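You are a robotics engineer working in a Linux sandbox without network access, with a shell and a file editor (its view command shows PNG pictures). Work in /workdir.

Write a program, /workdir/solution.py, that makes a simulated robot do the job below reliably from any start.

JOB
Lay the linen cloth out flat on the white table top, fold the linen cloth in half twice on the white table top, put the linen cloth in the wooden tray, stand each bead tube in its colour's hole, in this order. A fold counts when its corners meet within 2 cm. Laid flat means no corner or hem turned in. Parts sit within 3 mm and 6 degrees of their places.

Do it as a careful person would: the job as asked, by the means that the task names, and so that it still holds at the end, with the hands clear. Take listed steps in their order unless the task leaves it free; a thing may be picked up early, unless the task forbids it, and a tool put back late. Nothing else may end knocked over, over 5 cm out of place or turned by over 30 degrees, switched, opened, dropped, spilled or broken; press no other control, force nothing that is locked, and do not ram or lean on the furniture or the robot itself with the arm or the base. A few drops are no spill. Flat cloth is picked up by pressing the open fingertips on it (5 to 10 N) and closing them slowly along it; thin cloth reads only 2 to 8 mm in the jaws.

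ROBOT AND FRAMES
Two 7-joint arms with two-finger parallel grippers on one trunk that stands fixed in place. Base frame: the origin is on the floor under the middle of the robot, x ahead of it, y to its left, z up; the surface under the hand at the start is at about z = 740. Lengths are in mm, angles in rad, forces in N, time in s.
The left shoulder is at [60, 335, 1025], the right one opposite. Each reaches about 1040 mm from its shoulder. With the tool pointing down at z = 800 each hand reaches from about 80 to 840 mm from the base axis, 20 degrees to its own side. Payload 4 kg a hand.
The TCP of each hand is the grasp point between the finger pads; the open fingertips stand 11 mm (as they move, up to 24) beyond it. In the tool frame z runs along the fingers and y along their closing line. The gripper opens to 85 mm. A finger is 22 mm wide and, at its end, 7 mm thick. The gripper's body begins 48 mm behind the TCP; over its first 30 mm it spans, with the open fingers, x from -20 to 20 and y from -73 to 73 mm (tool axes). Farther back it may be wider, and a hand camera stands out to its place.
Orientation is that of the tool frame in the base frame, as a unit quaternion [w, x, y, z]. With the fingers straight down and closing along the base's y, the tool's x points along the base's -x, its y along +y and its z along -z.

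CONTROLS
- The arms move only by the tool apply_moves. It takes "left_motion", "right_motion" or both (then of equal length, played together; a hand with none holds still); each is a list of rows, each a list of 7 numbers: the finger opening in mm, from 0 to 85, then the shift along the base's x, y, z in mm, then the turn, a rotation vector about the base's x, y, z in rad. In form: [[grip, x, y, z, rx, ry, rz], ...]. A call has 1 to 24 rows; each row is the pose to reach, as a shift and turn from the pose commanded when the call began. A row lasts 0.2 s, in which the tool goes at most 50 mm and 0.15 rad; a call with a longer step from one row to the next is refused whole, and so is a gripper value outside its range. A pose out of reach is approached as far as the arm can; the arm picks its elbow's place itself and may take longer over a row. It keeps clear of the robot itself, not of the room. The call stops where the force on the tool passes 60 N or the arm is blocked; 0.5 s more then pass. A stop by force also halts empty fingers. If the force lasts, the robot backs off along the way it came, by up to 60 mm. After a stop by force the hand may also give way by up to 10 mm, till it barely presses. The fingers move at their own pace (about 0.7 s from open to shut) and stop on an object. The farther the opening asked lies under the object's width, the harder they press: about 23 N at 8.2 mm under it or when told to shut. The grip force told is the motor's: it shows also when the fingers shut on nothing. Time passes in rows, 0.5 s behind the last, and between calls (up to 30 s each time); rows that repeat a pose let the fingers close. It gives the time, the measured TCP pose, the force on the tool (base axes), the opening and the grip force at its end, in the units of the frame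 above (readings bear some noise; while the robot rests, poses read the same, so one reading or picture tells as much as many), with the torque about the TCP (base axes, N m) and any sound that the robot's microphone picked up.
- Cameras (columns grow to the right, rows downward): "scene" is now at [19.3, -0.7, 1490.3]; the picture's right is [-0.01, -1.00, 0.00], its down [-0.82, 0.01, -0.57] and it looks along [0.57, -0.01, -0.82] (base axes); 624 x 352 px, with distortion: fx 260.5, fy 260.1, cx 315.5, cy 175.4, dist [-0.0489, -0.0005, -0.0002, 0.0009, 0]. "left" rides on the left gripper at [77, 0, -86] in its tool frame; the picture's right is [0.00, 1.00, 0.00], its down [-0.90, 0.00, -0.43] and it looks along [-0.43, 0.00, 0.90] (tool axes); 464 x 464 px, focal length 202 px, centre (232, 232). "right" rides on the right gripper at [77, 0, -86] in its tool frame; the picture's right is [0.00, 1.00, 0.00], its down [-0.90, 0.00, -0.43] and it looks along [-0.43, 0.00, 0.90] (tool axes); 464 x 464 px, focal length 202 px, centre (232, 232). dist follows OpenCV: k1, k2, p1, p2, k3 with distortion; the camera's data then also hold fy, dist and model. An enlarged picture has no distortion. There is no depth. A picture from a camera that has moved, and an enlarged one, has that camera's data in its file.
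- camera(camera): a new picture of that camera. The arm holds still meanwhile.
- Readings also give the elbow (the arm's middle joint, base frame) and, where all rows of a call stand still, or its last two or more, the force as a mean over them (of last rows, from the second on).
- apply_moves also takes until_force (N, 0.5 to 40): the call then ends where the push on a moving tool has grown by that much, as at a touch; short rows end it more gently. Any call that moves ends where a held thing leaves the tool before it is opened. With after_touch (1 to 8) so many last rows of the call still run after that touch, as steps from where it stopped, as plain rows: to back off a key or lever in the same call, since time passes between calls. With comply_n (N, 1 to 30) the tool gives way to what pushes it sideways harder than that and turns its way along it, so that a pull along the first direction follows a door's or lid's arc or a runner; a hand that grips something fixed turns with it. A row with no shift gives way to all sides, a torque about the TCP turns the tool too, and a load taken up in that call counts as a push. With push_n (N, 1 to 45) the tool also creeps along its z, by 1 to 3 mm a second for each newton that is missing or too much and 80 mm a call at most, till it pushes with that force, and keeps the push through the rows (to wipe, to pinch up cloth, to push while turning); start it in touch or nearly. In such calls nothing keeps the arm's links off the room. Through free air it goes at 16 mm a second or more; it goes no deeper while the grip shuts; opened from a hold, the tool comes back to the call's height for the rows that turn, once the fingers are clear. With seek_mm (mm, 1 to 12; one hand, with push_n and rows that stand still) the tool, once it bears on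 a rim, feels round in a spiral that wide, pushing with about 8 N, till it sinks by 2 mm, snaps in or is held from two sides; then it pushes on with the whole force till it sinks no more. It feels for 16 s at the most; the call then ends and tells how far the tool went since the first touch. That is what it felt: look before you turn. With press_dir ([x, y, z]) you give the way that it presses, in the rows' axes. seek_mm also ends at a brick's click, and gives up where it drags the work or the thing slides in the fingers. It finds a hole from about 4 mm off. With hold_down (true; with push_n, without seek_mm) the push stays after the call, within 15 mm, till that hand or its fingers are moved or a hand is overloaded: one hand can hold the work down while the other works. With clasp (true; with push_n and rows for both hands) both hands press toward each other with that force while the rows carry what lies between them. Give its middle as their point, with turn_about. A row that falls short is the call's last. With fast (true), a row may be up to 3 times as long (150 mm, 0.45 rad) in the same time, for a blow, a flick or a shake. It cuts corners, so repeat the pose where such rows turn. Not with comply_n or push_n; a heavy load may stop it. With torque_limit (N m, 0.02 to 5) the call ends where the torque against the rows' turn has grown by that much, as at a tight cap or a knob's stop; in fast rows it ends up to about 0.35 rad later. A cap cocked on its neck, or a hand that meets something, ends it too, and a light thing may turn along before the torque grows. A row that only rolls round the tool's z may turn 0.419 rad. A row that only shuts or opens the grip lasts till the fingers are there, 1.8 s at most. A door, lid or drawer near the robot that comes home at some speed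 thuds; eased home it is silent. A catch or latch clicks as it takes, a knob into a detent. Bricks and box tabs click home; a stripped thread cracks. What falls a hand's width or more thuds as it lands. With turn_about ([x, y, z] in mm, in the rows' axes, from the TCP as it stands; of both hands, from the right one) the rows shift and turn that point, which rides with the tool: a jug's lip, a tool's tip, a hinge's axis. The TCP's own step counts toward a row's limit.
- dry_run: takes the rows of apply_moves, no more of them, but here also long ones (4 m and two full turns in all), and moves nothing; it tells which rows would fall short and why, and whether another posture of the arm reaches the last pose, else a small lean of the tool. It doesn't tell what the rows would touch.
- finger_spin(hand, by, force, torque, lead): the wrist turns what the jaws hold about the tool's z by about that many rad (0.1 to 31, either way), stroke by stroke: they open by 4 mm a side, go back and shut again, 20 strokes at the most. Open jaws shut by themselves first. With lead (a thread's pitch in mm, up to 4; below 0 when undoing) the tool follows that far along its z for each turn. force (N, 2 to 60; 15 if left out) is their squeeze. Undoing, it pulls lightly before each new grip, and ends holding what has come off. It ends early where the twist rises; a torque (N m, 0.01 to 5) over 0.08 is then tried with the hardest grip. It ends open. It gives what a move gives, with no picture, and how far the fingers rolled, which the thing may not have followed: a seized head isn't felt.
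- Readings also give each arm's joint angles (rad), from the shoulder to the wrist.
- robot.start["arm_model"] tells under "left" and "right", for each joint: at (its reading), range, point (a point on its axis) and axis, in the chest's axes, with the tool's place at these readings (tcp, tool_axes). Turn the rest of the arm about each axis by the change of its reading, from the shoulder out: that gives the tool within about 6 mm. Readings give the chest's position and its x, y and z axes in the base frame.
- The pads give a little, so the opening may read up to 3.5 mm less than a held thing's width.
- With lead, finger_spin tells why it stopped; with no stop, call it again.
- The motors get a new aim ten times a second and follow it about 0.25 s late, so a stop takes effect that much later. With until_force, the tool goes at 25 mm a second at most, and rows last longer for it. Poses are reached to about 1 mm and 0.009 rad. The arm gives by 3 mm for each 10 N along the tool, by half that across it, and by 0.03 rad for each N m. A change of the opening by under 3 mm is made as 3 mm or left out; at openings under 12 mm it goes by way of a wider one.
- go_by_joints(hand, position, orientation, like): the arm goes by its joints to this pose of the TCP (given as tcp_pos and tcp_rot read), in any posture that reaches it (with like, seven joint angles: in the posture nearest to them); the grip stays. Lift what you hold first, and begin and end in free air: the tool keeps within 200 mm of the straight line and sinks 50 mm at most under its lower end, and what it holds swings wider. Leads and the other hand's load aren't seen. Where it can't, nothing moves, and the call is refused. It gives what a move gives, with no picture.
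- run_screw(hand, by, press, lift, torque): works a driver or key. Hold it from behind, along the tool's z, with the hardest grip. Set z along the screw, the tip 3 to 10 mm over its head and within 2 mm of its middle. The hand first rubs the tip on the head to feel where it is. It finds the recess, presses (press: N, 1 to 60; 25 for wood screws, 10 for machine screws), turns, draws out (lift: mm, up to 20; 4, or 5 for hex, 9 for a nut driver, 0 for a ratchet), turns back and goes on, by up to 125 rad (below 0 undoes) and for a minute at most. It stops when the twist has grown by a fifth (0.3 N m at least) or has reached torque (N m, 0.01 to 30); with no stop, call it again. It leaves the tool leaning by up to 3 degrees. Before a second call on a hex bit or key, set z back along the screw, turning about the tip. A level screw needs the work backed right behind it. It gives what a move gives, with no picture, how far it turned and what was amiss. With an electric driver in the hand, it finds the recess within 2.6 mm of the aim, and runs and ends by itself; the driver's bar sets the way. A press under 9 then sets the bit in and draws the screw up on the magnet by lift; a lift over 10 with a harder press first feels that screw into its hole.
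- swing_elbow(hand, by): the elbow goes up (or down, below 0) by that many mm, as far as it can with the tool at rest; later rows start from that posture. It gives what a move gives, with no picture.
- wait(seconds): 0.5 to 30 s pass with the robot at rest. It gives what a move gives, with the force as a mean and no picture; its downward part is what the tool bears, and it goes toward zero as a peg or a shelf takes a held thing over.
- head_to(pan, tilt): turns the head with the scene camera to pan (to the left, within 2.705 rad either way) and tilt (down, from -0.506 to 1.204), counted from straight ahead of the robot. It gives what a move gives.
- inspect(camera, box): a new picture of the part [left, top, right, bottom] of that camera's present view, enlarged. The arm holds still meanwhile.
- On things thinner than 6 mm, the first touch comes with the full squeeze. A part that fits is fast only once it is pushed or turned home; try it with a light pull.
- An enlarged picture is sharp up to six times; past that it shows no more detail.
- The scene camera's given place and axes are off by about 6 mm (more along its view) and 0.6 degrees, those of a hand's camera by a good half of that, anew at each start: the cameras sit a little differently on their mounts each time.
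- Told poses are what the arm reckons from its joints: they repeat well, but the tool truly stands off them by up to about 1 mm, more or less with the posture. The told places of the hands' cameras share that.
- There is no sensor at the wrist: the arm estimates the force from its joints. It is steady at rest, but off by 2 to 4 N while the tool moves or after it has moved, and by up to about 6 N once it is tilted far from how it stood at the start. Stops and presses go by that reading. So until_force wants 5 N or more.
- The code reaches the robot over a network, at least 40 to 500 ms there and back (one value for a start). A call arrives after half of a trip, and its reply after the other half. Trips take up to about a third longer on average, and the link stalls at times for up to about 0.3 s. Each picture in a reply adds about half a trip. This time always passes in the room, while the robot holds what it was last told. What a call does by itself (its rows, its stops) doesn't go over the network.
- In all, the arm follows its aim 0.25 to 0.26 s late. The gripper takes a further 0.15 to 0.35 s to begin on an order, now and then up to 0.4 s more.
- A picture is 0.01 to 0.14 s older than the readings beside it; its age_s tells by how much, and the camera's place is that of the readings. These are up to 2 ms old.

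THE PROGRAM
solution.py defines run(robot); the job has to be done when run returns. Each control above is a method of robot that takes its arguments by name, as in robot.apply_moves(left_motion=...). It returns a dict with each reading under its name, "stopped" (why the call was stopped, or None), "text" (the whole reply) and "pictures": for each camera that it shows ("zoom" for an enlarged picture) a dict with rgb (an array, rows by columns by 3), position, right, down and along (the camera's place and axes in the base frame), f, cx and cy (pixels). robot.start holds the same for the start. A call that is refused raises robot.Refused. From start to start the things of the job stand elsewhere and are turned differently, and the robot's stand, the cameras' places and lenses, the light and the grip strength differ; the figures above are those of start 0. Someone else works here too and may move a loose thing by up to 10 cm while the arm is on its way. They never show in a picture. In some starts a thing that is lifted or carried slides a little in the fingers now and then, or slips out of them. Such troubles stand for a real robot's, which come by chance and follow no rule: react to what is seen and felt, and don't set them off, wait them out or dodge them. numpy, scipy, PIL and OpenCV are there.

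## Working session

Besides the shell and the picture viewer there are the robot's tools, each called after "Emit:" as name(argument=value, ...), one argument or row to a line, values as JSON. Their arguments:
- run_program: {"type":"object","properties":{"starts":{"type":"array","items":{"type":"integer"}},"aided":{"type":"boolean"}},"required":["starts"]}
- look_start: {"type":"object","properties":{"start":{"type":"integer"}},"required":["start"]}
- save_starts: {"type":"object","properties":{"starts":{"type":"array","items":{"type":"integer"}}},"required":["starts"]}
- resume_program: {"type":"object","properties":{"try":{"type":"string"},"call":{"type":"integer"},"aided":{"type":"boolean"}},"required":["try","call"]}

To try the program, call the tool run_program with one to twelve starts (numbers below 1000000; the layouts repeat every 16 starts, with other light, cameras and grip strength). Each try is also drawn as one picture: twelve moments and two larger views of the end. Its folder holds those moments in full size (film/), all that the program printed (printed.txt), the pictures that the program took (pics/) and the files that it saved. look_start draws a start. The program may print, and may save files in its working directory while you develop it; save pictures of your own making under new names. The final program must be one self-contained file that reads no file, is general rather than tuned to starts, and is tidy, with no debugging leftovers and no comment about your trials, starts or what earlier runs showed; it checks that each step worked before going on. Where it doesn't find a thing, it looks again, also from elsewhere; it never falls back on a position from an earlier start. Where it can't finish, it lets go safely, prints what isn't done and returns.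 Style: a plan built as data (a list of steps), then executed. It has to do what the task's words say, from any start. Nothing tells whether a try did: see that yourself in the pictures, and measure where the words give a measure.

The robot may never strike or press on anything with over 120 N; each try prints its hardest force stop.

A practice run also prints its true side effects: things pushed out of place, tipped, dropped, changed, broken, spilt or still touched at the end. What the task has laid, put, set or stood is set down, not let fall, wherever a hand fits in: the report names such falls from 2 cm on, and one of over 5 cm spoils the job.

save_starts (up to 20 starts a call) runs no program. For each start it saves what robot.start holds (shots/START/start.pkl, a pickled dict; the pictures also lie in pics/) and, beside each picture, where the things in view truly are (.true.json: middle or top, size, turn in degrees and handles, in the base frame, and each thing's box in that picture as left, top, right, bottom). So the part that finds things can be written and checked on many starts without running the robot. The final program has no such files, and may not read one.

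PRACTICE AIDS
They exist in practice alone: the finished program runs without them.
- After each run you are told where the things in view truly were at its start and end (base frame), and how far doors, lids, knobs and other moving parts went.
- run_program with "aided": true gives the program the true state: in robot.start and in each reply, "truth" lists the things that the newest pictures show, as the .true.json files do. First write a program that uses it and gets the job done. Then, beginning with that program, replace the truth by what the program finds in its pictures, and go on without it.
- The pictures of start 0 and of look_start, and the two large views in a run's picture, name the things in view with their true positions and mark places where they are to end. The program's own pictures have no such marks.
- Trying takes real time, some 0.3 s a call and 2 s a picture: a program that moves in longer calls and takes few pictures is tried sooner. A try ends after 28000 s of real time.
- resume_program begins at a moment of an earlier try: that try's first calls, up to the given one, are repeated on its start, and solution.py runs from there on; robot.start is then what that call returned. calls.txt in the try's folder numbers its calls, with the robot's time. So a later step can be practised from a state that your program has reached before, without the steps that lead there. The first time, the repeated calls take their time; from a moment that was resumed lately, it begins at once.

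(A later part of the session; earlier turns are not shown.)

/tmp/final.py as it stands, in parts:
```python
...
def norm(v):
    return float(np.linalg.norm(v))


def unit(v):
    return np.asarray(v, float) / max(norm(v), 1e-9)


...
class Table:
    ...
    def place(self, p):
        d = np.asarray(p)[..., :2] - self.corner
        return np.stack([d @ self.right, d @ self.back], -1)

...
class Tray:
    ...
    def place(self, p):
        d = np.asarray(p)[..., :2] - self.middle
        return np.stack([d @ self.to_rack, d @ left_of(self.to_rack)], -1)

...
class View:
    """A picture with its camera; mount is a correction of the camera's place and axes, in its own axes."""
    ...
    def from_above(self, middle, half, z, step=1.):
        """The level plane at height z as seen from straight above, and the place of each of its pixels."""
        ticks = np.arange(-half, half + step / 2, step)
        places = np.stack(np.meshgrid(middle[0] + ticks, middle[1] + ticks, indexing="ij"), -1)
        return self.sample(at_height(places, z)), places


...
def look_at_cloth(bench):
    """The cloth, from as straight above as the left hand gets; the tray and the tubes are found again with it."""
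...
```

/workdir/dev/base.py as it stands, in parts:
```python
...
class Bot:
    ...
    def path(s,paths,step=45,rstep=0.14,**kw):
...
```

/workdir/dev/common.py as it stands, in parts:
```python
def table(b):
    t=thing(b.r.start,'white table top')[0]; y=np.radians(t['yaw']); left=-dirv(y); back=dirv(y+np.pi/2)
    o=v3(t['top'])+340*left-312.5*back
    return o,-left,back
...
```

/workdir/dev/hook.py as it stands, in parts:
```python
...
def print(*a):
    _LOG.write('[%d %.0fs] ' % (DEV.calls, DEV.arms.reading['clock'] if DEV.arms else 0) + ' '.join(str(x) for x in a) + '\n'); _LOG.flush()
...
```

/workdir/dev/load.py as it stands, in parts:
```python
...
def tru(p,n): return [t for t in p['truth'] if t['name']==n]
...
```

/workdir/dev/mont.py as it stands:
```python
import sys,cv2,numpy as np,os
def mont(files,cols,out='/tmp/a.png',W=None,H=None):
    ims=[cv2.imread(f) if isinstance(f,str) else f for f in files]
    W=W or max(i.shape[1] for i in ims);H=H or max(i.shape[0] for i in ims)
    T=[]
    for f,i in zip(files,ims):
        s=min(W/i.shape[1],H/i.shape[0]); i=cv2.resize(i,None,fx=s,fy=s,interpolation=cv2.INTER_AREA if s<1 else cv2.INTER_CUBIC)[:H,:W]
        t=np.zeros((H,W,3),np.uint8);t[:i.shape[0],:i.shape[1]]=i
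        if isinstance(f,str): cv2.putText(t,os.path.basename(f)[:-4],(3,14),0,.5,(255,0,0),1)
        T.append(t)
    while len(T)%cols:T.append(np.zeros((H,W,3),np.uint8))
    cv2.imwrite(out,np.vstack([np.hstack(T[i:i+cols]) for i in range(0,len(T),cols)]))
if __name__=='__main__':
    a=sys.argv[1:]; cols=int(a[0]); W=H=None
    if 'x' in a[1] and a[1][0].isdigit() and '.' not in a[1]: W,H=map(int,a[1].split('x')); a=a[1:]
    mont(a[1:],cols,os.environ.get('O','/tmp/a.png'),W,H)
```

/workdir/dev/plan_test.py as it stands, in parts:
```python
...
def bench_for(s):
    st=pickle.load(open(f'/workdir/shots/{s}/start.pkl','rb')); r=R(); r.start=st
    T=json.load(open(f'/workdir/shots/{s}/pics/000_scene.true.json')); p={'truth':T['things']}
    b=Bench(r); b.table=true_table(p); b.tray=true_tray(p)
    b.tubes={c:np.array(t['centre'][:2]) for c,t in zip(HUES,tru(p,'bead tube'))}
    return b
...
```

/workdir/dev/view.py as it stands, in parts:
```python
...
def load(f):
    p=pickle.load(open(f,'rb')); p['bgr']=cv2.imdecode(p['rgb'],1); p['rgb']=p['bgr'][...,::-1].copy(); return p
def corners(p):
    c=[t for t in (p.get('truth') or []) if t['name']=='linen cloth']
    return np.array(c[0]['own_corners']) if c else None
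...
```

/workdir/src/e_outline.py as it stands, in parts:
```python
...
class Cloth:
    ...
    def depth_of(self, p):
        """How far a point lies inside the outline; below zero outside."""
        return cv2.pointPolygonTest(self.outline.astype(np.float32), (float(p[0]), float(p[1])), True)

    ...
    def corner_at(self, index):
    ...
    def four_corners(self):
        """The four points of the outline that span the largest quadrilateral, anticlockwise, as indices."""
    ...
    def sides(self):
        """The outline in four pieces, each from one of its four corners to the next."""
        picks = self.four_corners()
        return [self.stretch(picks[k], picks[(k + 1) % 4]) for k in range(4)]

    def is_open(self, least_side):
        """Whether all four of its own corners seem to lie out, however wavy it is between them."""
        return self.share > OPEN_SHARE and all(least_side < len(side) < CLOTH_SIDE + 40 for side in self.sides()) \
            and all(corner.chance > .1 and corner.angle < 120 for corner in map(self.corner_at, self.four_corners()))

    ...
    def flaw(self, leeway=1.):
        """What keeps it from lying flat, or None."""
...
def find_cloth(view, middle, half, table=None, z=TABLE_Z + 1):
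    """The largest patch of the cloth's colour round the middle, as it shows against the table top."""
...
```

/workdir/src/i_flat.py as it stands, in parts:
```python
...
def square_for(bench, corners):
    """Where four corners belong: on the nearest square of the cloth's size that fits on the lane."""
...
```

View /tmp/a.png

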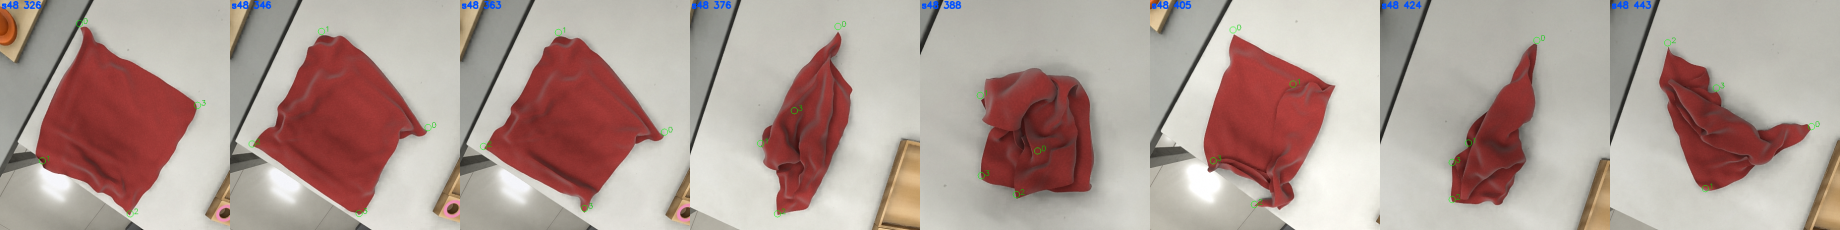

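```bash
cd /workdir && cat dev/load.py dev/view.py; cat /tmp/t17.py | head -30; cat dev/layouts.py | head -30; cat dev/ik.py dev/kin.py
```

```text
import sys,glob,pickle,os,time
sys.path.insert(0,'/workdir/dev')
from view import load
from mont import mont
for _f in sorted(glob.glob('/workdir/src/[a-z]_*.py')): exec(compile(open(_f).read(),_f,'exec'))
def tru(p,n): return [t for t in p['truth'] if t['name']==n]
def true_table(p):
    t=tru(p,'white table top')[0]; y=np.radians(t['yaw']); back=heading(y+np.pi/2)
    return Table(np.array(t['top'][:2])+340*left_of(back)-312.5*back,back)
def true_tray(p):
    T=tru(p,'wooden tray'); top=np.array([t for t in T if 'top' in t][0]['top'][:2]); c=[t for t in T if 'centre' in t][0]; mid=np.array(c['centre'][:2])
    y=np.radians(c['yaw']); u=max((heading(y+k*np.pi/2) for k in range(4)),key=lambda u:u@(mid-top))
    return Tray((top+mid-25*u)/2,u)
np.set_printoptions(precision=1,suppress=True,linewidth=200)
import pickle,glob,cv2,numpy as np,sys,os
sys.path.insert(0,'/workdir/dev')
from base import project
from mont import mont
def load(f):
    p=pickle.load(open(f,'rb')); p['bgr']=cv2.imdecode(p['rgb'],1); p['rgb']=p['bgr'][...,::-1].copy(); return p
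def corners(p):
    c=[t for t in (p.get('truth') or []) if t['name']=='linen cloth']
    return np.array(c[0]['own_corners']) if c else None
def marked(f,lab=None):
    p=load(f); im=p['bgr'].copy(); C=corners(p)
    if C is not None:
        for i,u in enumerate(project(p,C)):
            if np.abs(u).max()<5000:
                cv2.circle(im,(int(u[0]),int(u[1])),7,(0,255,0),1); cv2.putText(im,str(i),(int(u[0])+7,int(u[1])),0,.5,(0,200,0),1)
    cv2.putText(im,lab or (f.split('/')[-2][-7:]+' '+os.path.basename(f)[1:-4]),(3,16),0,.6,(255,80,0),2)
    return im
if __name__=='__main__':
    a=sys.argv[1:]; W,H=map(int,a[1].split('x'))
    mont([marked(f) for f in a[2:]],int(a[0]),os.environ.get('O','/tmp/a.png'),W,H)
import sys; sys.path.insert(0,'/workdir/dev')
from load import *
from view import corners
rows=[]; ims=[]
for f in sorted(glob.glob('/workdir/runs/0[3-6]*/d*look_at_cloth.pkl')):
    p=load(f); C=corners(p)
    if C is None or p['camera']!='left': continue
    t=tru(p,'linen cloth')[0]
    if t['lies_open']<.9: continue
    v=View(p,p['camera'],p['mount']); c=find_cloth(v,C[:,:2].mean(0),300)
    if c is None or c.flaw(1.15): continue
    cs=[c.corner_at(i) for i in c.four_corners()]; F=c.frame(np.array([1.,0]))
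    for k in cs:
        i=np.linalg.norm(C[:,:2]-k.point,axis=1).argmin(); j=np.linalg.norm(F-k.point,axis=1).argmin()
        dia=max(norm(k.point-o.point) for o in cs); sides=sorted(norm(k.point-o.point) for o in cs)[1:3]
        rows.append((norm(C[i,:2]-k.point),f[14:-18],round(k.blunt,1),round(k.angle),round(k.chance,2),round(C[i,2]-740),round(dia),np.round(sides).tolist(),c.flaw(1),c.flaw(.7),round(c.share,3),v,k.point,C[i]))
rows.sort(key=lambda r:-r[0]); print(len(rows))
for r in rows[:16]:
    print('%.1f'%r[0],*r[1:11])
    im,pl=r[11].from_above(r[12],35,741,.3); im=np.clip(im[...,::-1]*200,0,255).astype(np.uint8).copy(); u=(r[13][:2]-r[12]+35)/.3
    cv2.circle(im,(int(u[1]),int(u[0])),3,(0,255,0),-1); cv2.putText(im,r[1],(2,14),0,.45,(255,0,0),1); ims.append(im)
mont(ims,8,'/tmp/a.png',230,230)
A=np.array([(r[0],r[2],r[4],r[6]) for r in rows]); print(np.percentile(A,[1,5,25,50,75,95,99],axis=0).round(2).tolist())
import json,numpy as np,cv2,sys
sys.path.insert(0,'dev')
from mont import mont
from base import dirv
ims=[]
for s in range(16):
    T=json.load(open(f'shots/{s}/pics/000_scene.true.json')); T=T if isinstance(T,list) else T['things']
    im=np.full((400,460,3),255,np.uint8); k=.3
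    px=lambda p:(int(230-p[1]*k),int(385-p[0]*k))
    def rect(c,sz,yaw,col):
        a=dirv(np.radians(yaw))[:2];b=np.array([-a[1],a[0]]); P=[np.array(c[:2])+i*a*sz[0]/2+j*b*sz[1]/2 for i,j in((1,1),(1,-1),(-1,-1),(-1,1))]
        cv2.polylines(im,[np.array([px(p) for p in P])],True,col,1)
    for t in T:
        if t['name']=='white table top': rect(t['top'],t['size'],t['yaw'],(0,0,0))
        elif t['name']=='wooden tray': rect(t.get('top',t.get('centre')),t['size'],t['yaw'],(0,120,200))
        elif t['name']=='bead tube': cv2.circle(im,px(t['centre']),4,(200,0,0),-1)
        elif t['name']=='linen cloth':
            cv2.polylines(im,[np.array([px(p) for p in t['own_corners']])],True,(0,0,255),1)
        else: print(t['name'])
    for sg in(1,-1):
        cv2.circle(im,px([60,335*sg]),4,(0,150,0),-1); cv2.circle(im,px([60,335*sg]),int(700*k),(0,200,0),1);cv2.circle(im,px([60,335*sg]),int(900*k),(150,220,150),1)
    cv2.putText(im,str(s),(5,20),0,.7,(0,0,0),2); ims.append(im)
mont(ims,4,'/tmp/a.png')
import sys; sys.path.insert(0,'/workdir/dev')
from plan_test import *
Rot=Rotation
exec(open('/workdir/dev/kin.py').read())
ST=pickle.load(open('/workdir/shots/0/start.pkl','rb')); K={h:Kin(ST,h) for h in HANDS}
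def follow(poses,q=None):
    k=K[poses[0].hand]; q=np.array(ELBOW_UP) if q is None else q; worst=0; out=[]
    cur=park_pose(poses[0].hand); q,e=k.ik(cur.tcp,cur.axes,q)
    for P in poses:
        for (b,) in poses_between([cur],[P],45,.14):
            q,e=k.ik(b.tcp,b.axes,q); worst=max(worst,e)
        cur=P; out.append((round(e,3),q.round(1).tolist(),k.fk(q)[2][3].round().tolist()))
    return out
def rodr(a,t):
    K=np.array([[0,-a[2],a[1]],[a[2],0,-a[0]],[-a[1],a[0],0]])
    return np.eye(3)+np.sin(t)*K+(1-np.cos(t))*K@K
class Kin:
    def __init__(s,start,h):
        m=start['arm_model'][h]; s.at=np.array(m['at']); s.P=np.array(m['point']); s.A=np.array([unit(a) for a in m['axis']])
        s.tcp=np.array(m['tcp']); s.R=np.array(m['tool_axes']).T; s.rng=np.array(m['range']); s.o=np.array(start['chest position'])
    def fk(s,q):
        R=np.eye(3);t=s.o.copy();P=[];A=[]
        for i in range(7):
            P.append(R@s.P[i]+t);A.append(R@s.A[i])
            Ri=rodr(s.A[i],q[i]-s.at[i]); t=t+R@(s.P[i]-Ri@s.P[i]); R=R@Ri
        return R@s.tcp+t,R@s.R,np.array(P),np.array(A)
    def ik(s,p,R,q0,it=60):
        q=np.array(q0,float)
        for _ in range(it):
            x,Rx,P,A=s.fk(q); e=np.r_[(p-x)/300,Rot.from_matrix(R@Rx.T).as_rotvec()]
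            if np.linalg.norm(e)<1e-3: break
            J=np.vstack([np.cross(A,x-P).T/300,A.T])
            d=J.T@np.linalg.solve(J@J.T+1e-3*np.eye(6),e); d*=min(1,.4/np.abs(d).max())
            q=np.clip(q+d,s.rng[:,0],s.rng[:,1])
        return q,np.linalg.norm(e)
```

```bash
cd /workdir && cat dev/plan_test.py | head -20; cat > /tmp/t20.py <<'E'
import sys; sys.path.insert(0,'/workdir/dev')
from plan_test import *
from view import corners
import re
def states(run):
    for d in sorted(glob.glob(f'/workdir/runs/{run}_start*')):
        s=int(d.split('start')[-1]); 
        for f in sorted(glob.glob(d+'/d*look_at_cloth.pkl')):
            p=load(f); C=corners(p)
            if C is None or p['camera']!='left': continue
            yield s,f,p,C
if __name__=='__main__':
  ims=[]
  for s,f,p,C in states(sys.argv[1]):
    t=tru(p,'linen cloth')[0]
    if t['lies_open']<.72: continue
    b=bench_for(s%16); v=View(p,p['camera'],p['mount']); c=find_cloth(v,C[:,:2].mean(0),300)
    cs=[c.corner_at(i) for i in c.four_corners()]; P=np.array([k.point for k in cs])
    d=[int(np.linalg.norm(C[:,:2]-k.point,axis=1).min()) for k in cs]
    far=np.linalg.norm(square_for(b,P)-P,axis=1).max()
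    print(s,f[-21:-18],'%.2f'%c.share,'d',d,'len',[len(x) for x in c.sides()],'ch',[round(k.chance,2) for k in cs],'a',[int(k.angle) for k in cs],'far',int(far),'open',int(c.is_open(248)),int(c.is_open(228)),'FLAT' if not c.flaw() else '')
    if not c.is_open(248) or far>75:
        im,pl=v.from_above(c.middle,200,741,1.7); im=np.clip(im[::-1,::-1,::-1]*200,0,255).astype(np.uint8).copy()
        for i,k in enumerate(C):
            u=(200-(k[:2]-c.middle))/1.7; cv2.circle(im,(int(u[1]),int(u[0])),3,(0,255,0),-1); cv2.putText(im,str(i),(int(u[1])+4,int(u[0])),0,.4,(0,150,0),1)
        cv2.putText(im,'%d %s %.2f'%(s,f[-21:-18],c.share),(2,14),0,.5,(255,0,0),1); ims.append(im)
  mont(ims[:32],8,'/tmp/a.png',236,236); mont(ims[32:64],8,'/tmp/b.png',236,236)
E
python3 /tmp/t20.py 068
```

```text
import sys; sys.path.insert(0,'/workdir/dev')
from load import *
import load as L, json
L.dists=lambda:''
class R:
    class Refused(Exception): pass
def bench_for(s):
    st=pickle.load(open(f'/workdir/shots/{s}/start.pkl','rb')); r=R(); r.start=st
    T=json.load(open(f'/workdir/shots/{s}/pics/000_scene.true.json')); p={'truth':T['things']}
    b=Bench(r); b.table=true_table(p); b.tray=true_tray(p)
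    b.tubes={c:np.array(t['centre'][:2]) for c,t in zip(HUES,tru(p,'bead tube'))}
    return b
def rect(b,t,s,w,d,a=0):
    return np.array([b.table.point(t,s)+turned(i*w/2*b.table.right+j*d/2*b.table.back,a) for i,j in((-1,-1),(1,-1),(1,1),(-1,1))])
class NoView:
    def sample(s,p): return np.ones(p.shape)
def cloth_of(C):
    pts=np.vstack([np.linspace(C[k],C[(k+1)%4],int(norm(C[k]-C[(k+1)%4])),endpoint=False) for k in range(4)]); return Cloth(pts,NoView())
if __name__=='__main__':
  for s in range(16):
48 100 0.90 d [2, 26, 1, 4] len [280, 246, 273, 266] ch [0.89, 0.32, 0.98, 0.3] a [88, 131, 93, 62] far 41 open 0 0 
48 121 0.86 d [0, 26, 3, 3] len [279, 242, 262, 265] ch [0.97, 0.1, 0.93, 0.6] a [89, 130, 69, 67] far 47 open 0 0 
48 141 0.73 d [21, 1, 26, 1] len [230, 284, 222, 222] ch [0.02, 0.95, 0.22, 0.97] a [108, 91, 131, 95] far 76 open 0 0 
48 158 0.94 d [2, 1, 3, 1] len [247, 266, 268, 274] ch [0.29, 0.98, 0.06, 0.97] a [109, 88, 143, 94] far 23 open 0 0 
48 175 0.87 d [0, 2, 0, 1] len [265, 258, 268, 254] ch [0.98, 0.9, 0.92, 0.08] a [90, 94, 91, 135] far 36 open 0 0 
48 192 0.91 d [5, 1, 1, 3] len [270, 268, 268, 250] ch [0.97, 0.9, 0.98, 0.09] a [81, 95, 90, 133] far 21 open 0 0 
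48 212 0.84 d [2, 4, 4, 2] len [249, 268, 256, 251] ch [0.5, 0.09, 0.97, 0.95] a [67, 131, 83, 91] far 52 open 0 0 
48 326 0.87 d [0, 1, 4, 22] len [268, 266, 254, 263] ch [0.91, 0.19, 0.91, 0.35] a [75, 119, 62, 129] far 56 open 0 0 
48 346 0.81 d [2, 8, 2, 2] len [265, 250, 275, 249] ch [0.7, 0.1, 0.96, 0.34] a [63, 133, 80, 107] far 55 open 0 0 
48 363 0.76 d [2, 7, 1, 4] len [268, 249, 265, 243] ch [0.77, 0.1, 0.97, 0.56] a [65, 130, 90, 41] far 57 open 0 0 
49 179 0.87 d [3, 0, 19, 2] len [265, 270, 249, 275] ch [0.98, 0.95, 0.23, 0.9] a [89, 66, 105, 80] far 26 open 1 1 
49 196 0.84 d [3, 4, 19, 0] len [259, 279, 250, 272] ch [0.98, 0.69, 0.42, 0.97] a [86, 62, 109, 87] far 60 open 1 1 
49 208 0.92 d [1, 1, 17, 0] len [274, 280, 247, 272] ch [0.97, 0.99, 0.31, 0.96] a [80, 86, 105, 87] far 21 open 0 1 
49 226 0.88 d [0, 7, 0, 3] len [272, 267, 255, 263] ch [0.98, 0.9, 0.79, 0.63] a [88, 63, 45, 109] far 18 open 1 1 
49 238 0.94 d [1, 1, 0, 2] len [275, 276, 271, 270] ch [0.95, 0.97, 0.99, 0.2] a [82, 83, 88, 111] far 20 open 1 1 
49 250 0.95 d [0, 0, 0, 1] len [276, 271, 274, 273] ch [0.93, 0.97, 0.98, 0.74] a [84, 83, 91, 98] far 5 open 1 1 FLAT
50 050 0.71 d [2, 3, 2, 68] len [272, 261, 226, 201] ch [0.88, 0.93, 0.94, 0.41] a [90, 80, 90, 88] far 50 open 0 0 
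50 067 0.84 d [3, 1, 3, 63] len [274, 271, 279, 205] ch [0.93, 0.69, 0.95, 0.43] a [88, 61, 86, 102] far 74 open 0 0 
50 084 0.91 d [0, 5, 2, 2] len [276, 271, 267, 256] ch [0.83, 0.89, 0.96, 0.86] a [37, 70, 93, 92] far 16 open 1 1 
50 098 0.99 d [2, 2, 1, 2] len [279, 278, 273, 277] ch [0.98, 0.97, 0.91, 0.9] a [87, 79, 86, 91] far 3 open 1 1 FLAT
50 113 0.84 d [2, 1, 2, 1] len [241, 278, 243, 270] ch [0.92, 0.98, 0.94, 0.89] a [92, 86, 80, 85] far 28 open 0 1 
50 130 0.85 d [9, 3, 1, 2] len [276, 264, 272, 241] ch [0.2, 0.9, 0.95, 0.9] a [48, 72, 89, 94] far 25 open 0 1 
50 147 0.93 d [2, 2, 2, 1] len [272, 280, 261, 268] ch [0.94, 0.97, 0.93, 0.96] a [84, 84, 78, 88] far 37 open 1 1 
50 160 0.93 d [0, 2, 2, 1] len [274, 279, 257, 270] ch [0.92, 0.98, 0.93, 0.96] a [88, 87, 77, 88] far 25 open 1 1 
50 177 0.89 d [1, 4, 4, 1] len [249, 274, 261, 271] ch [0.87, 0.92, 0.95, 0.96] a [88, 87, 77, 91] far 17 open 1 1 
50 191 0.96 d [1, 1, 2, 0] len [274, 278, 277, 272] ch [0.89, 0.96, 0.95, 0.94] a [85, 88, 78, 88] far 6 open 1 1 FLAT
50 207 0.76 d [2, 1, 2, 0] len [227, 276, 226, 267] ch [0.9, 0.97, 0.94, 0.94] a [84, 87, 79, 87] far 46 open 0 0 
50 225 0.87 d [1, 2, 1, 3] len [272, 262, 275, 250] ch [0.84, 0.88, 0.96, 0.9] a [25, 77, 90, 88] far 19 open 1 1 
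50 238 0.93 d [1, 1, 2, 1] len [275, 275, 269, 271] ch [0.89, 0.97, 0.91, 0.95] a [82, 85, 76, 83] far 10 open 1 1 
50 251 0.97 d [1, 1, 2, 1] len [275, 275, 275, 277] ch [0.97, 0.93, 0.94, 0.88] a [90, 80, 87, 82] far 4 open 1 1 FLAT
50 439 0.83 d [1, 18, 3, 3] len [277, 240, 236, 267] ch [0.98, 0.3, 0.98, 0.27] a [90, 100, 97, 115] far 45 open 0 1 
50 451 0.83 d [18, 3, 3, 2] len [239, 236, 266, 278] ch [0.42, 0.98, 0.32, 0.94] a [99, 97, 115, 90] far 45 open 0 1 
50 463 0.83 d [2, 18, 3, 3] len [278, 239, 236, 267] ch [0.97, 0.35, 0.97, 0.2] a [90, 99, 98, 111] far 45 open 0 1 
52 160 0.91 d [3, 2, 0, 1] len [271, 262, 271, 264] ch [0.82, 0.96, 0.93, 0.9] a [82, 81, 77, 101] far 28 open 1 1 
52 173 0.97 d [1, 3, 3, 2] len [275, 277, 280, 272] ch [0.95, 0.97, 0.93, 0.83] a [94, 85, 77, 95] far 17 open 1 1 FLAT
52 185 0.96 d [1, 3, 1, 1] len [273, 270, 279, 273] ch [0.93, 0.95, 0.99, 0.9] a [95, 86, 86, 93] far 6 open 1 1 FLAT
53 064 0.90 d [26, 5, 1, 4] len [241, 268, 272, 272] ch [0.72, 0.98, 0.96, 0.85] a [87, 77, 89, 88] far 28 open 0 1 
53 081 0.87 d [4, 26, 1, 4] len [269, 243, 268, 262] ch [0.91, 0.77, 0.98, 0.82] a [98, 93, 94, 65] far 48 open 0 1 
53 100 0.89 d [4, 30, 1, 3] len [276, 232, 270, 268] ch [0.97, 0.5, 0.88, 0.86] a [88, 103, 88, 80] far 32 open 0 1 
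53 117 0.87 d [6, 3, 23, 3] len [274, 274, 239, 268] ch [0.79, 0.86, 0.86, 0.95] a [52, 69, 93, 91] far 39 open 0 1 
53 133 0.88 d [3, 4, 1, 22] len [272, 275, 274, 244] ch [0.93, 0.91, 0.98, 0.85] a [88, 72, 82, 86] far 32 open 0 1 
53 150 0.94 d [4, 3, 2, 2] len [259, 272, 276, 277] ch [0.92, 0.9, 0.9, 0.98] a [91, 95, 72, 86] far 14 open 1 1 
53 162 0.99 d [4, 3, 1, 2] len [276, 275, 278, 278] ch [0.93, 0.93, 0.96, 0.98] a [91, 89, 78, 85] far 2 open 1 1 FLAT
53 374 0.79 d [7, 2, 4, 12] len [244, 248, 253, 248] ch [0.09, 0.94, 0.5, 0.73] a [123, 102, 84, 104] far 27 open 0 0 
53 391 0.90 d [16, 5, 14, 1] len [275, 228, 271, 256] ch [0.75, 0.21, 0.46, 0.94] a [87, 113, 118, 93] far 35 open 0 0 
53 408 0.85 d [28, 16, 2, 14] len [279, 256, 259, 241] ch [0.58, 0.5, 0.98, 0.81] a [72, 130, 92, 93] far 23 open 0 0 
54 076 0.91 d [3, 1, 47, 2] len [269, 227, 280, 274] ch [0.96, 0.93, 0.04, 0.94] a [79, 92, 147, 94] far 51 open 0 0 
54 094 0.93 d [3, 7, 2, 2] len [268, 269, 274, 269] ch [0.92, 0.73, 0.85, 0.95] a [93, 53, 93, 92] far 10 open 1 1 
54 107 0.97 d [2, 1, 2, 2] len [277, 276, 275, 275] ch [0.94, 0.98, 0.93, 0.92] a [86, 82, 87, 87] far 4 open 1 1 FLAT
58 063 0.80 d [0, 34, 3, 2] len [244, 223, 276, 248] ch [0.93, 0.08, 0.96, 0.58] a [83, 80, 91, 91] far 75 open 0 0 
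58 080 0.90 d [3, 2, 4, 1] len [260, 267, 257, 275] ch [0.77, 0.95, 0.97, 0.79] a [88, 86, 75, 84] far 62 open 1 1 
58 092 0.93 d [2, 1, 2, 3] len [265, 261, 275, 279] ch [0.77, 0.96, 0.97, 0.97] a [87, 86, 79, 87] far 33 open 1 1 
58 104 0.97 d [2, 1, 0, 4] len [277, 276, 277, 281] ch [0.92, 0.97, 0.97, 0.98] a [86, 83, 84, 82] far 13 open 1 1 FLAT
59 095 0.89 d [2, 8, 2, 0] len [269, 254, 268, 271] ch [0.97, 0.9, 0.79, 0.98] a [87, 92, 90, 83] far 30 open 1 1 
59 107 0.94 d [2, 2, 1, 2] len [274, 267, 275, 275] ch [0.94, 0.8, 0.98, 0.97] a [81, 87, 84, 90] far 10 open 1 1 
59 121 0.94 d [2, 2, 2, 1] len [275, 272, 272, 273] ch [0.96, 0.97, 0.73, 0.96] a [90, 85, 87, 84] far 6 open 1 1 FLAT
60 182 0.85 d [0, 25, 15, 1] len [243, 284, 265, 260] ch [0.93, 0.41, 0.36, 0.73] a [96, 148, 95, 81] far 26 open 0 0 
60 199 0.85 d [1, 1, 5, 4] len [265, 262, 263, 261] ch [0.56, 0.99, 0.92, 0.65] a [80, 88, 74, 7] far 25 open 1 1 
60 211 0.88 d [2, 1, 4, 0] len [274, 275, 263, 272] ch [0.85, 0.99, 0.54, 0.71] a [87, 90, 66, 74] far 15 open 1 1 
60 223 0.90 d [2, 0, 3, 0] len [273, 274, 263, 275] ch [0.74, 0.98, 0.57, 0.86] a [86, 88, 83, 78] far 13 open 1 1 
60 235 0.90 d [2, 1, 9, 1] len [272, 269, 268, 274] ch [0.86, 0.97, 0.09, 0.93] a [86, 87, 91, 80] far 13 open 0 0 
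60 252 0.83 d [0, 1, 2, 15] len [263, 260, 269, 244] ch [0.91, 0.52, 0.98, 0.54] a [87, 62, 89, 103] far 29 open 0 1 
60 269 0.74 d [25, 1, 19, 33] len [264, 273, 236, 205] ch [0.68, 0.97, 0.87, 0.96] a [101, 90, 94, 82] far 44 open 0 0 
60 357 0.83 d [20, 6, 8, 2] len [272, 253, 258, 238] ch [0.39, 0.86, 0.78, 0.97] a [114, 69, 57, 84] far 41 open 0 1 
60 374 0.84 d [2, 1, 3, 2] len [263, 253, 258, 266] ch [0.88, 0.54, 0.94, 0.1] a [90, 77, 78, 124] far 23 open 0 0 
60 389 0.79 d [7, 5, 4, 2] len [259, 258, 271, 256] ch [0.14, 0.7, 0.91, 0.09] a [66, 49, 75, 122] far 27 open 0 0 
61 203 0.85 d [5, 27, 1, 8] len [233, 284, 250, 256] ch [0.83, 0.26, 0.68, 0.52] a [55, 120, 68, 83] far 57 open 0 0 
61 220 0.83 d [2, 28, 0, 6] len [226, 285, 248, 265] ch [0.81, 0.15, 0.39, 0.75] a [69, 127, 42, 84] far 82 open 0 0 
61 237 0.82 d [5, 43, 0, 9] len [274, 232, 254, 259] ch [0.88, 0.18, 0.84, 0.8] a [36, 117, 76, 72] far 64 open 0 1 
61 254 0.82 d [1, 2, 37, 2] len [266, 266, 234, 261] ch [0.79, 0.94, 0.37, 0.38] a [63, 79, 119, 61] far 46 open 0 1 
61 266 0.88 d [2, 0, 34, 1] len [271, 277, 232, 258] ch [0.44, 0.98, 0.35, 0.76] a [61, 88, 127, 70] far 36 open 0 0 
61 286 0.80 d [39, 1, 8, 1] len [232, 251, 264, 271] ch [0.19, 0.92, 0.43, 0.81] a [121, 80, 65, 48] far 91 open 0 0 
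61 303 0.79 d [7, 8, 33, 2] len [265, 265, 232, 250] ch [0.77, 0.97, 0.12, 0.6] a [88, 18, 97, 55] far 58 open 0 1 
61 320 0.75 d [9, 6, 25, 3] len [254, 264, 230, 253] ch [0.6, 0.85, 0.47, 0.84] a [63, 40, 90, 83] far 43 open 0 1 
61 332 0.74 d [2, 9, 4, 26] len [242, 268, 262, 225] ch [0.86, 0.86, 0.86, 0.48] a [83, 68, 74, 95] far 35 open 0 0 
61 382 0.74 d [4, 28, 2, 15] len [229, 271, 234, 264] ch [0.7, 0.62, 0.88, 0.83] a [35, 94, 60, 95] far 74 open 0 0 
61 399 0.80 d [25, 17, 12, 2] len [265, 240, 273, 229] ch [0.88, 0.14, 0.95, 0.84] a [94, 87, 92, 80] far 35 open 0 1 
61 416 0.77 d [21, 15, 19, 2] len [263, 232, 265, 233] ch [0.9, 0.09, 0.6, 0.87] a [93, 92, 88, 68] far 62 open 0 0 
62 076 0.73 d [4, 1, 5, 49] len [272, 240, 242, 215] ch [0.97, 0.98, 0.55, 0.42] a [94, 94, 67, 57] far 43 open 0 0 
62 093 0.92 d [1, 4, 1, 1] len [268, 272, 262, 274] ch [0.97, 0.79, 0.98, 0.83] a [92, 57, 89, 85] far 20 open 1 1 
62 106 0.96 d [1, 1, 0, 2] len [271, 279, 276, 272] ch [0.98, 0.98, 0.98, 0.95] a [87, 82, 89, 89] far 9 open 1 1 FLAT
63 063 0.80 d [5, 25, 1, 8] len [209, 267, 230, 263] ch [0.17, 0.02, 0.73, 0.46] a [93, 148, 101, 102] far 102 open 0 0 
63 158 0.78 d [5, 1, 41, 4] len [256, 210, 274, 260] ch [0.93, 0.85, 0.06, 0.89] a [86, 59, 135, 82] far 68 open 0 0 
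63 176 0.87 d [2, 3, 6, 2] len [263, 258, 265, 264] ch [0.94, 0.87, 0.9, 0.87] a [83, 101, 47, 87] far 29 open 1 1 
63 189 0.93 d [3, 3, 3, 0] len [270, 273, 274, 267] ch [0.96, 0.98, 0.93, 0.88] a [87, 95, 85, 89] far 17 open 1 1 
63 203 0.95 d [1, 1, 1, 2] len [271, 272, 273, 273] ch [0.96, 0.96, 0.94, 0.9] a [86, 96, 89, 92] far 12 open 1 1 FLAT
```

View /tmp/a.png

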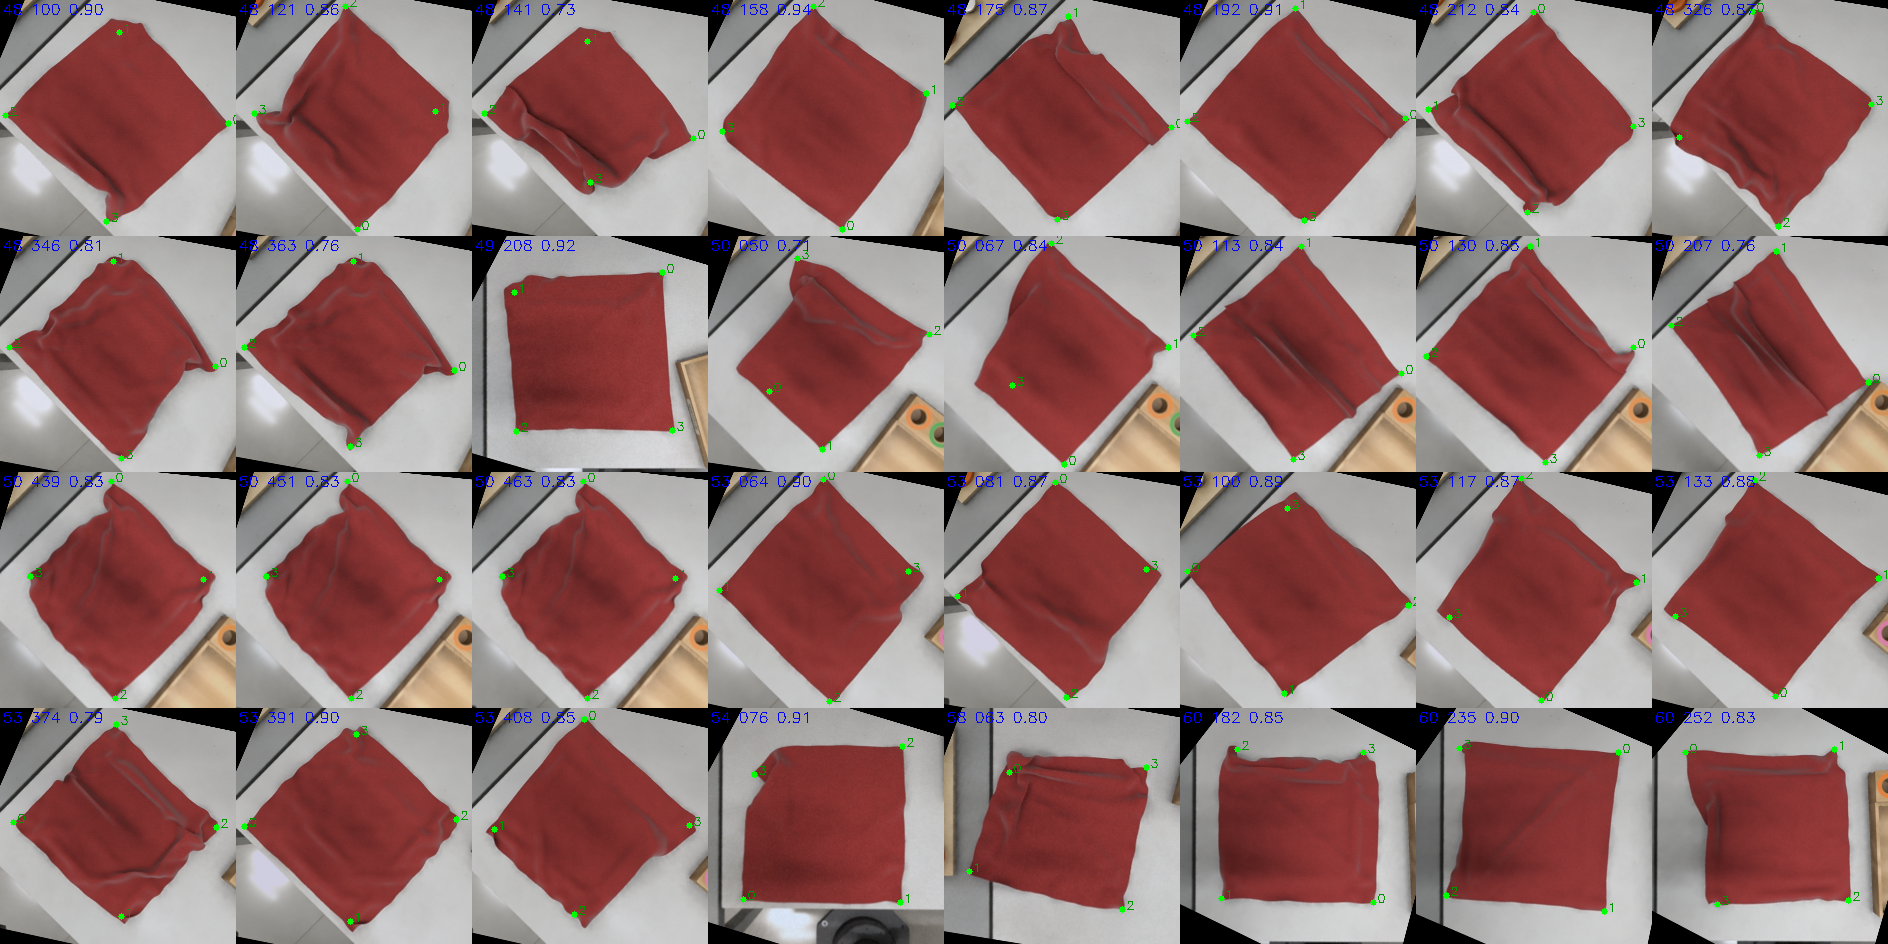

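```bash
cd /workdir && cat > /tmp/t21.py <<'E'
import sys; sys.path.insert(0,'/tmp')
from t20 import *
# t21 RUN start:corner:first:last ...
ims=[]
for a in sys.argv[2:]:
    s,k,lo,hi=map(int,a.split(':'))
    for f in sorted(glob.glob(f'/workdir/runs/{sys.argv[1]}_start{s}/d*look_at_cloth.pkl')):
        n=int(f[-21:-18])
        if not lo<=n<=hi: continue
        p=load(f); C=corners(p); v=View(p,p['camera'],p['mount'])
        m=C[k,:2]+15*unit(C[:,:2].mean(0)-C[k,:2])
        im,pl=v.from_above(m,60,741,.5); im=im[::-1,::-1,::-1]; im=np.clip((im-.0)*np.array([600,600,330]),0,255).astype(np.uint8).copy()
        u=(60-(C[k,:2]-m))/.5; cv2.circle(im,(int(u[1]),int(u[0])),3,(0,255,0),-1)
        cv2.putText(im,'%d %d c%d z%d'%(s,n,k,C[k,2]-740),(2,14),0,.5,(255,0,0),1); ims.append(im)
mont(ims,8,'/tmp/a.png',240,240)
E
python3 /tmp/t21.py 068 48:3:121:212 48:3:326:363 61:3:203:332 60:3:182:269 53:3:64:150 49:1:179:226; grep -E 'STATE|ACT|stroke' runs/068_start61/log.txt | cut -c1-150 | sed -n '19,38p'
```

```text
[187 481s]   ACT toward l c1@4 a52 l0.33 lean0.0 r c0@2 a89 l0.88 lean0.1 L268
[203 526s] STATE area 0.85 open 0.86 it is not spread out [[287, 17, 21], [50, 12, 18], [14, 253, 4], [261, 231, 1]]
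[204 526s]   ACT toward l c1@8 a87 l0.67 lean0.0 r c0@4 a57 l0.76 lean0.5 L249
[220 574s] STATE area 0.83 open 0.83 it is not spread out [[292, 19, 18], [40, 1, 16], [-6, 235, 4], [237, 227, 1]]
[221 574s]   ACT toward l c1@6 a82 l0.54 lean0.0 r c0@2 a67 l0.79 lean0.4 L261
[237 620s] STATE area 0.82 open 0.83 it is not spread out [[289, 12, 26], [51, 13, 21], [20, 254, 4], [232, 219, 1]]
[238 620s]   ACT away l c3@43 a117 l0.18 lean0.0 r c0@5 a32 l0.86 lean0.5 L253
[254 668s] STATE area 0.82 open 0.82 it is not spread out [[284, 335, 11], [245, 84, 13], [-10, 100, 4], [59, 296, 1]]
[254 668s]   stroke [('left', array([227.4, 101.9]), 46)]
[258 678s]   stroke [('right', array([266.7, 317.7]), 21), ('left', array([  8.5, 120.1]), 26)]
[266 700s] STATE area 0.88 open 0.88 it is not spread out [[330, 320, 8], [287, 63, 11], [34, 77, 6], [93, 282, 1]]
[270 700s]   ACT toward l c1@2 a62 l0.51 lean0.0 r c0@0 a86 l0.96 lean0.4 L263
[286 747s] STATE area 0.8 open 0.81 it is not spread out [[307, 22, 8], [51, 4, 21], [7, 229, 4], [223, 215, 1]]
[287 747s]   ACT away l c3@39 a118 l0.35 lean0.0 r c0@1 a49 l0.85 lean0.3 L241
[303 795s] STATE area 0.79 open 0.8  [[271, 312, 29], [226, 75, 23], [-12, 99, 4], [51, 289, 1]]
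[304 795s]   ACT away l c0@8 a15 l0.95 lean0.2 r c1@7 a88 l0.83 lean0.6 L251
[320 846s] STATE area 0.75 open 0.76  [[41, 332, 18], [281, 331, 18], [326, 102, 4], [127, 95, 1]]
[321 846s]   stroke [('right', array([264.4, 322. ]), 40), ('left', array([113.9, 113. ]), 47)]
[325 859s]   stroke [('left', array([ 55.2, 319.1]), 5), ('right', array([304.5, 120.2]), 22)]
[332 879s] STATE area 0.74 open 0.75  [[28, 304, 14], [281, 316, 17], [288, 85, 5], [96, 64, 1]]
```

View /tmp/a.png

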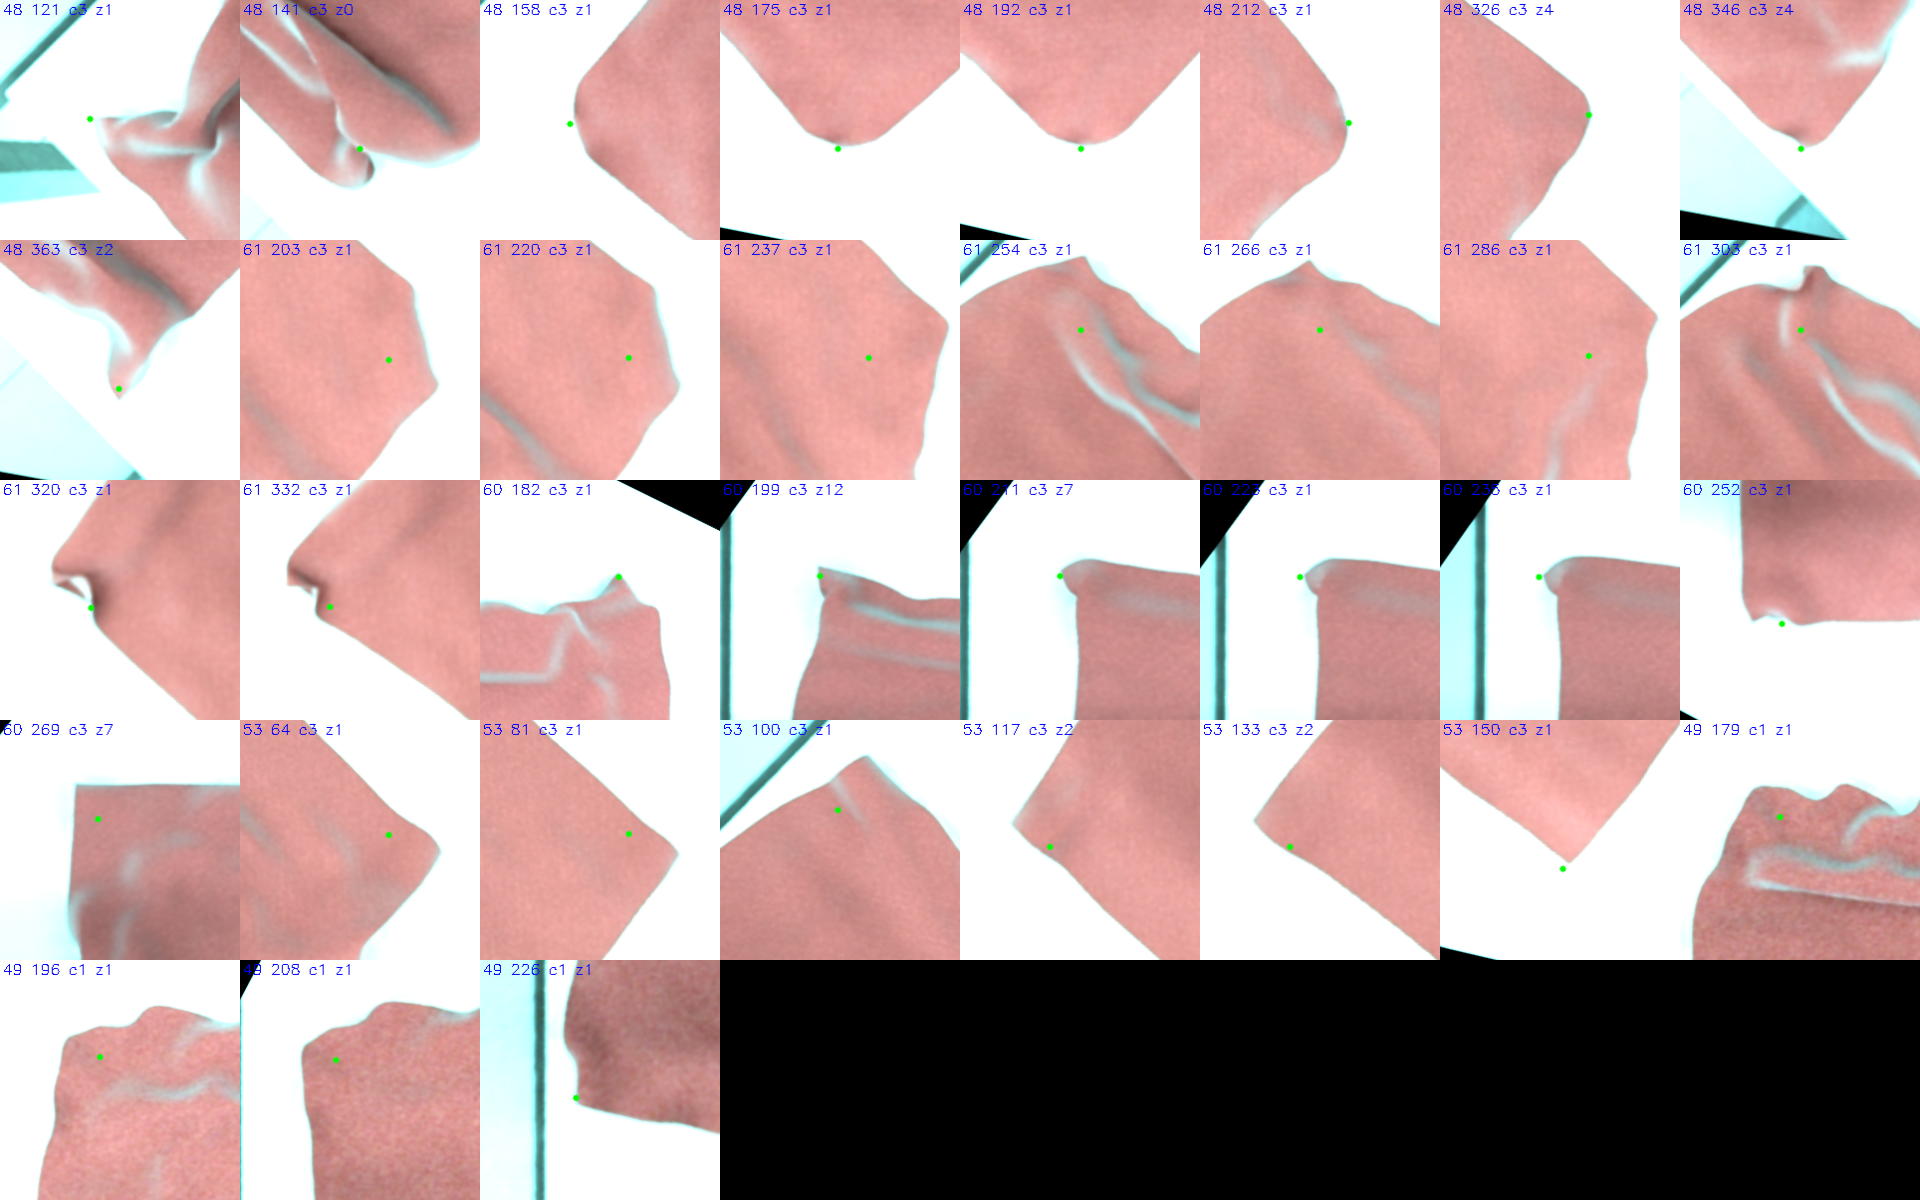

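```bash
cd /workdir && for r in $(ls runs | cut -d_ -f1 | sort -u | tail -42); do echo -n "$r:$(ls -d runs/${r}_* | wc -l):$(cat runs/${r}_*/log.txt 2>/dev/null | grep -c 'ACT') "; done; echo; cat > /tmp/t22.py <<'E'
import sys; sys.path.insert(0,'/tmp')
from t20 import *
D=[]
for run in sys.argv[1:]:
  for d in sorted(glob.glob(f'/workdir/runs/{run}_start*')):
    s=int(d.split('start')[-1]); b=bench_for(s%16)
    fs={int(f.split('/')[-1][1:].split('_')[0]):f for f in glob.glob(d+'/d*look_at_cloth.pkl')}
    seq=[]
    for l in open(d+'/log.txt'):
        m=re.match(r'\[(\d+) (\d+)s\]\s+(.*)',l)
        if not m: continue
        n,t,x=int(m[1]),int(m[2]),m[3]
        if x.startswith('STATE') and n in fs:
            p=load(fs[n]); C=corners(p); v=View(p,p['camera'],p['mount']); c=find_cloth(v,C[:,:2].mean(0),300)
            if c is None: continue
            cs=[c.corner_at(i) for i in c.four_corners()]; P=np.array([k.point for k in cs])
            j=[np.linalg.norm(P-k[:2],axis=1).argmin() for k in C]
            seq.append(dict(kind='S',n=n,t=t,f=fs[n],share=c.share,C=np.c_[b.table.place(C),C[:,2]-740],d=[norm(P[j[i]]-C[i,:2]) for i in range(4)],ch=[cs[k].chance for k in j],an=[cs[k].angle for k in j],bl=[cs[k].blunt for k in j],
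                 sides=[len(x) for x in c.sides()],flat=not c.flaw(),open=c.is_open(248),depth=[c.depth_of(k) for k in C]))
        elif x.startswith(('ACT','stroke','TROUBLE','Could','STEP','tent')): seq.append(dict(kind='A',t=t,x=x))
    D.append((run,s,seq))
pickle.dump(D,open('/tmp/seq.pkl','wb'))
E
```

```text
027:1:0 028:1:0 029:1:0 030:3:67 031:1:0 032:1:0 033:1:0 034:1:0 035:1:0 036:1:0 037:1:0 038:1:0 039:1:0 040:12:47 041:1:0 042:12:97 043:12:50 044:12:97 045:1:0 046:1:0 047:1:0 048:1:0 049:1:0 050:1:0 051:1:0 052:1:0 053:1:0 054:1:0 055:1:0 056:1:0 057:1:0 058:1:0 059:1:0 060:1:0 061:1:0 062:12:109 063:1:0 064:1:0 065:1:0 066:1:0 067:1:0 068:12:147 
```

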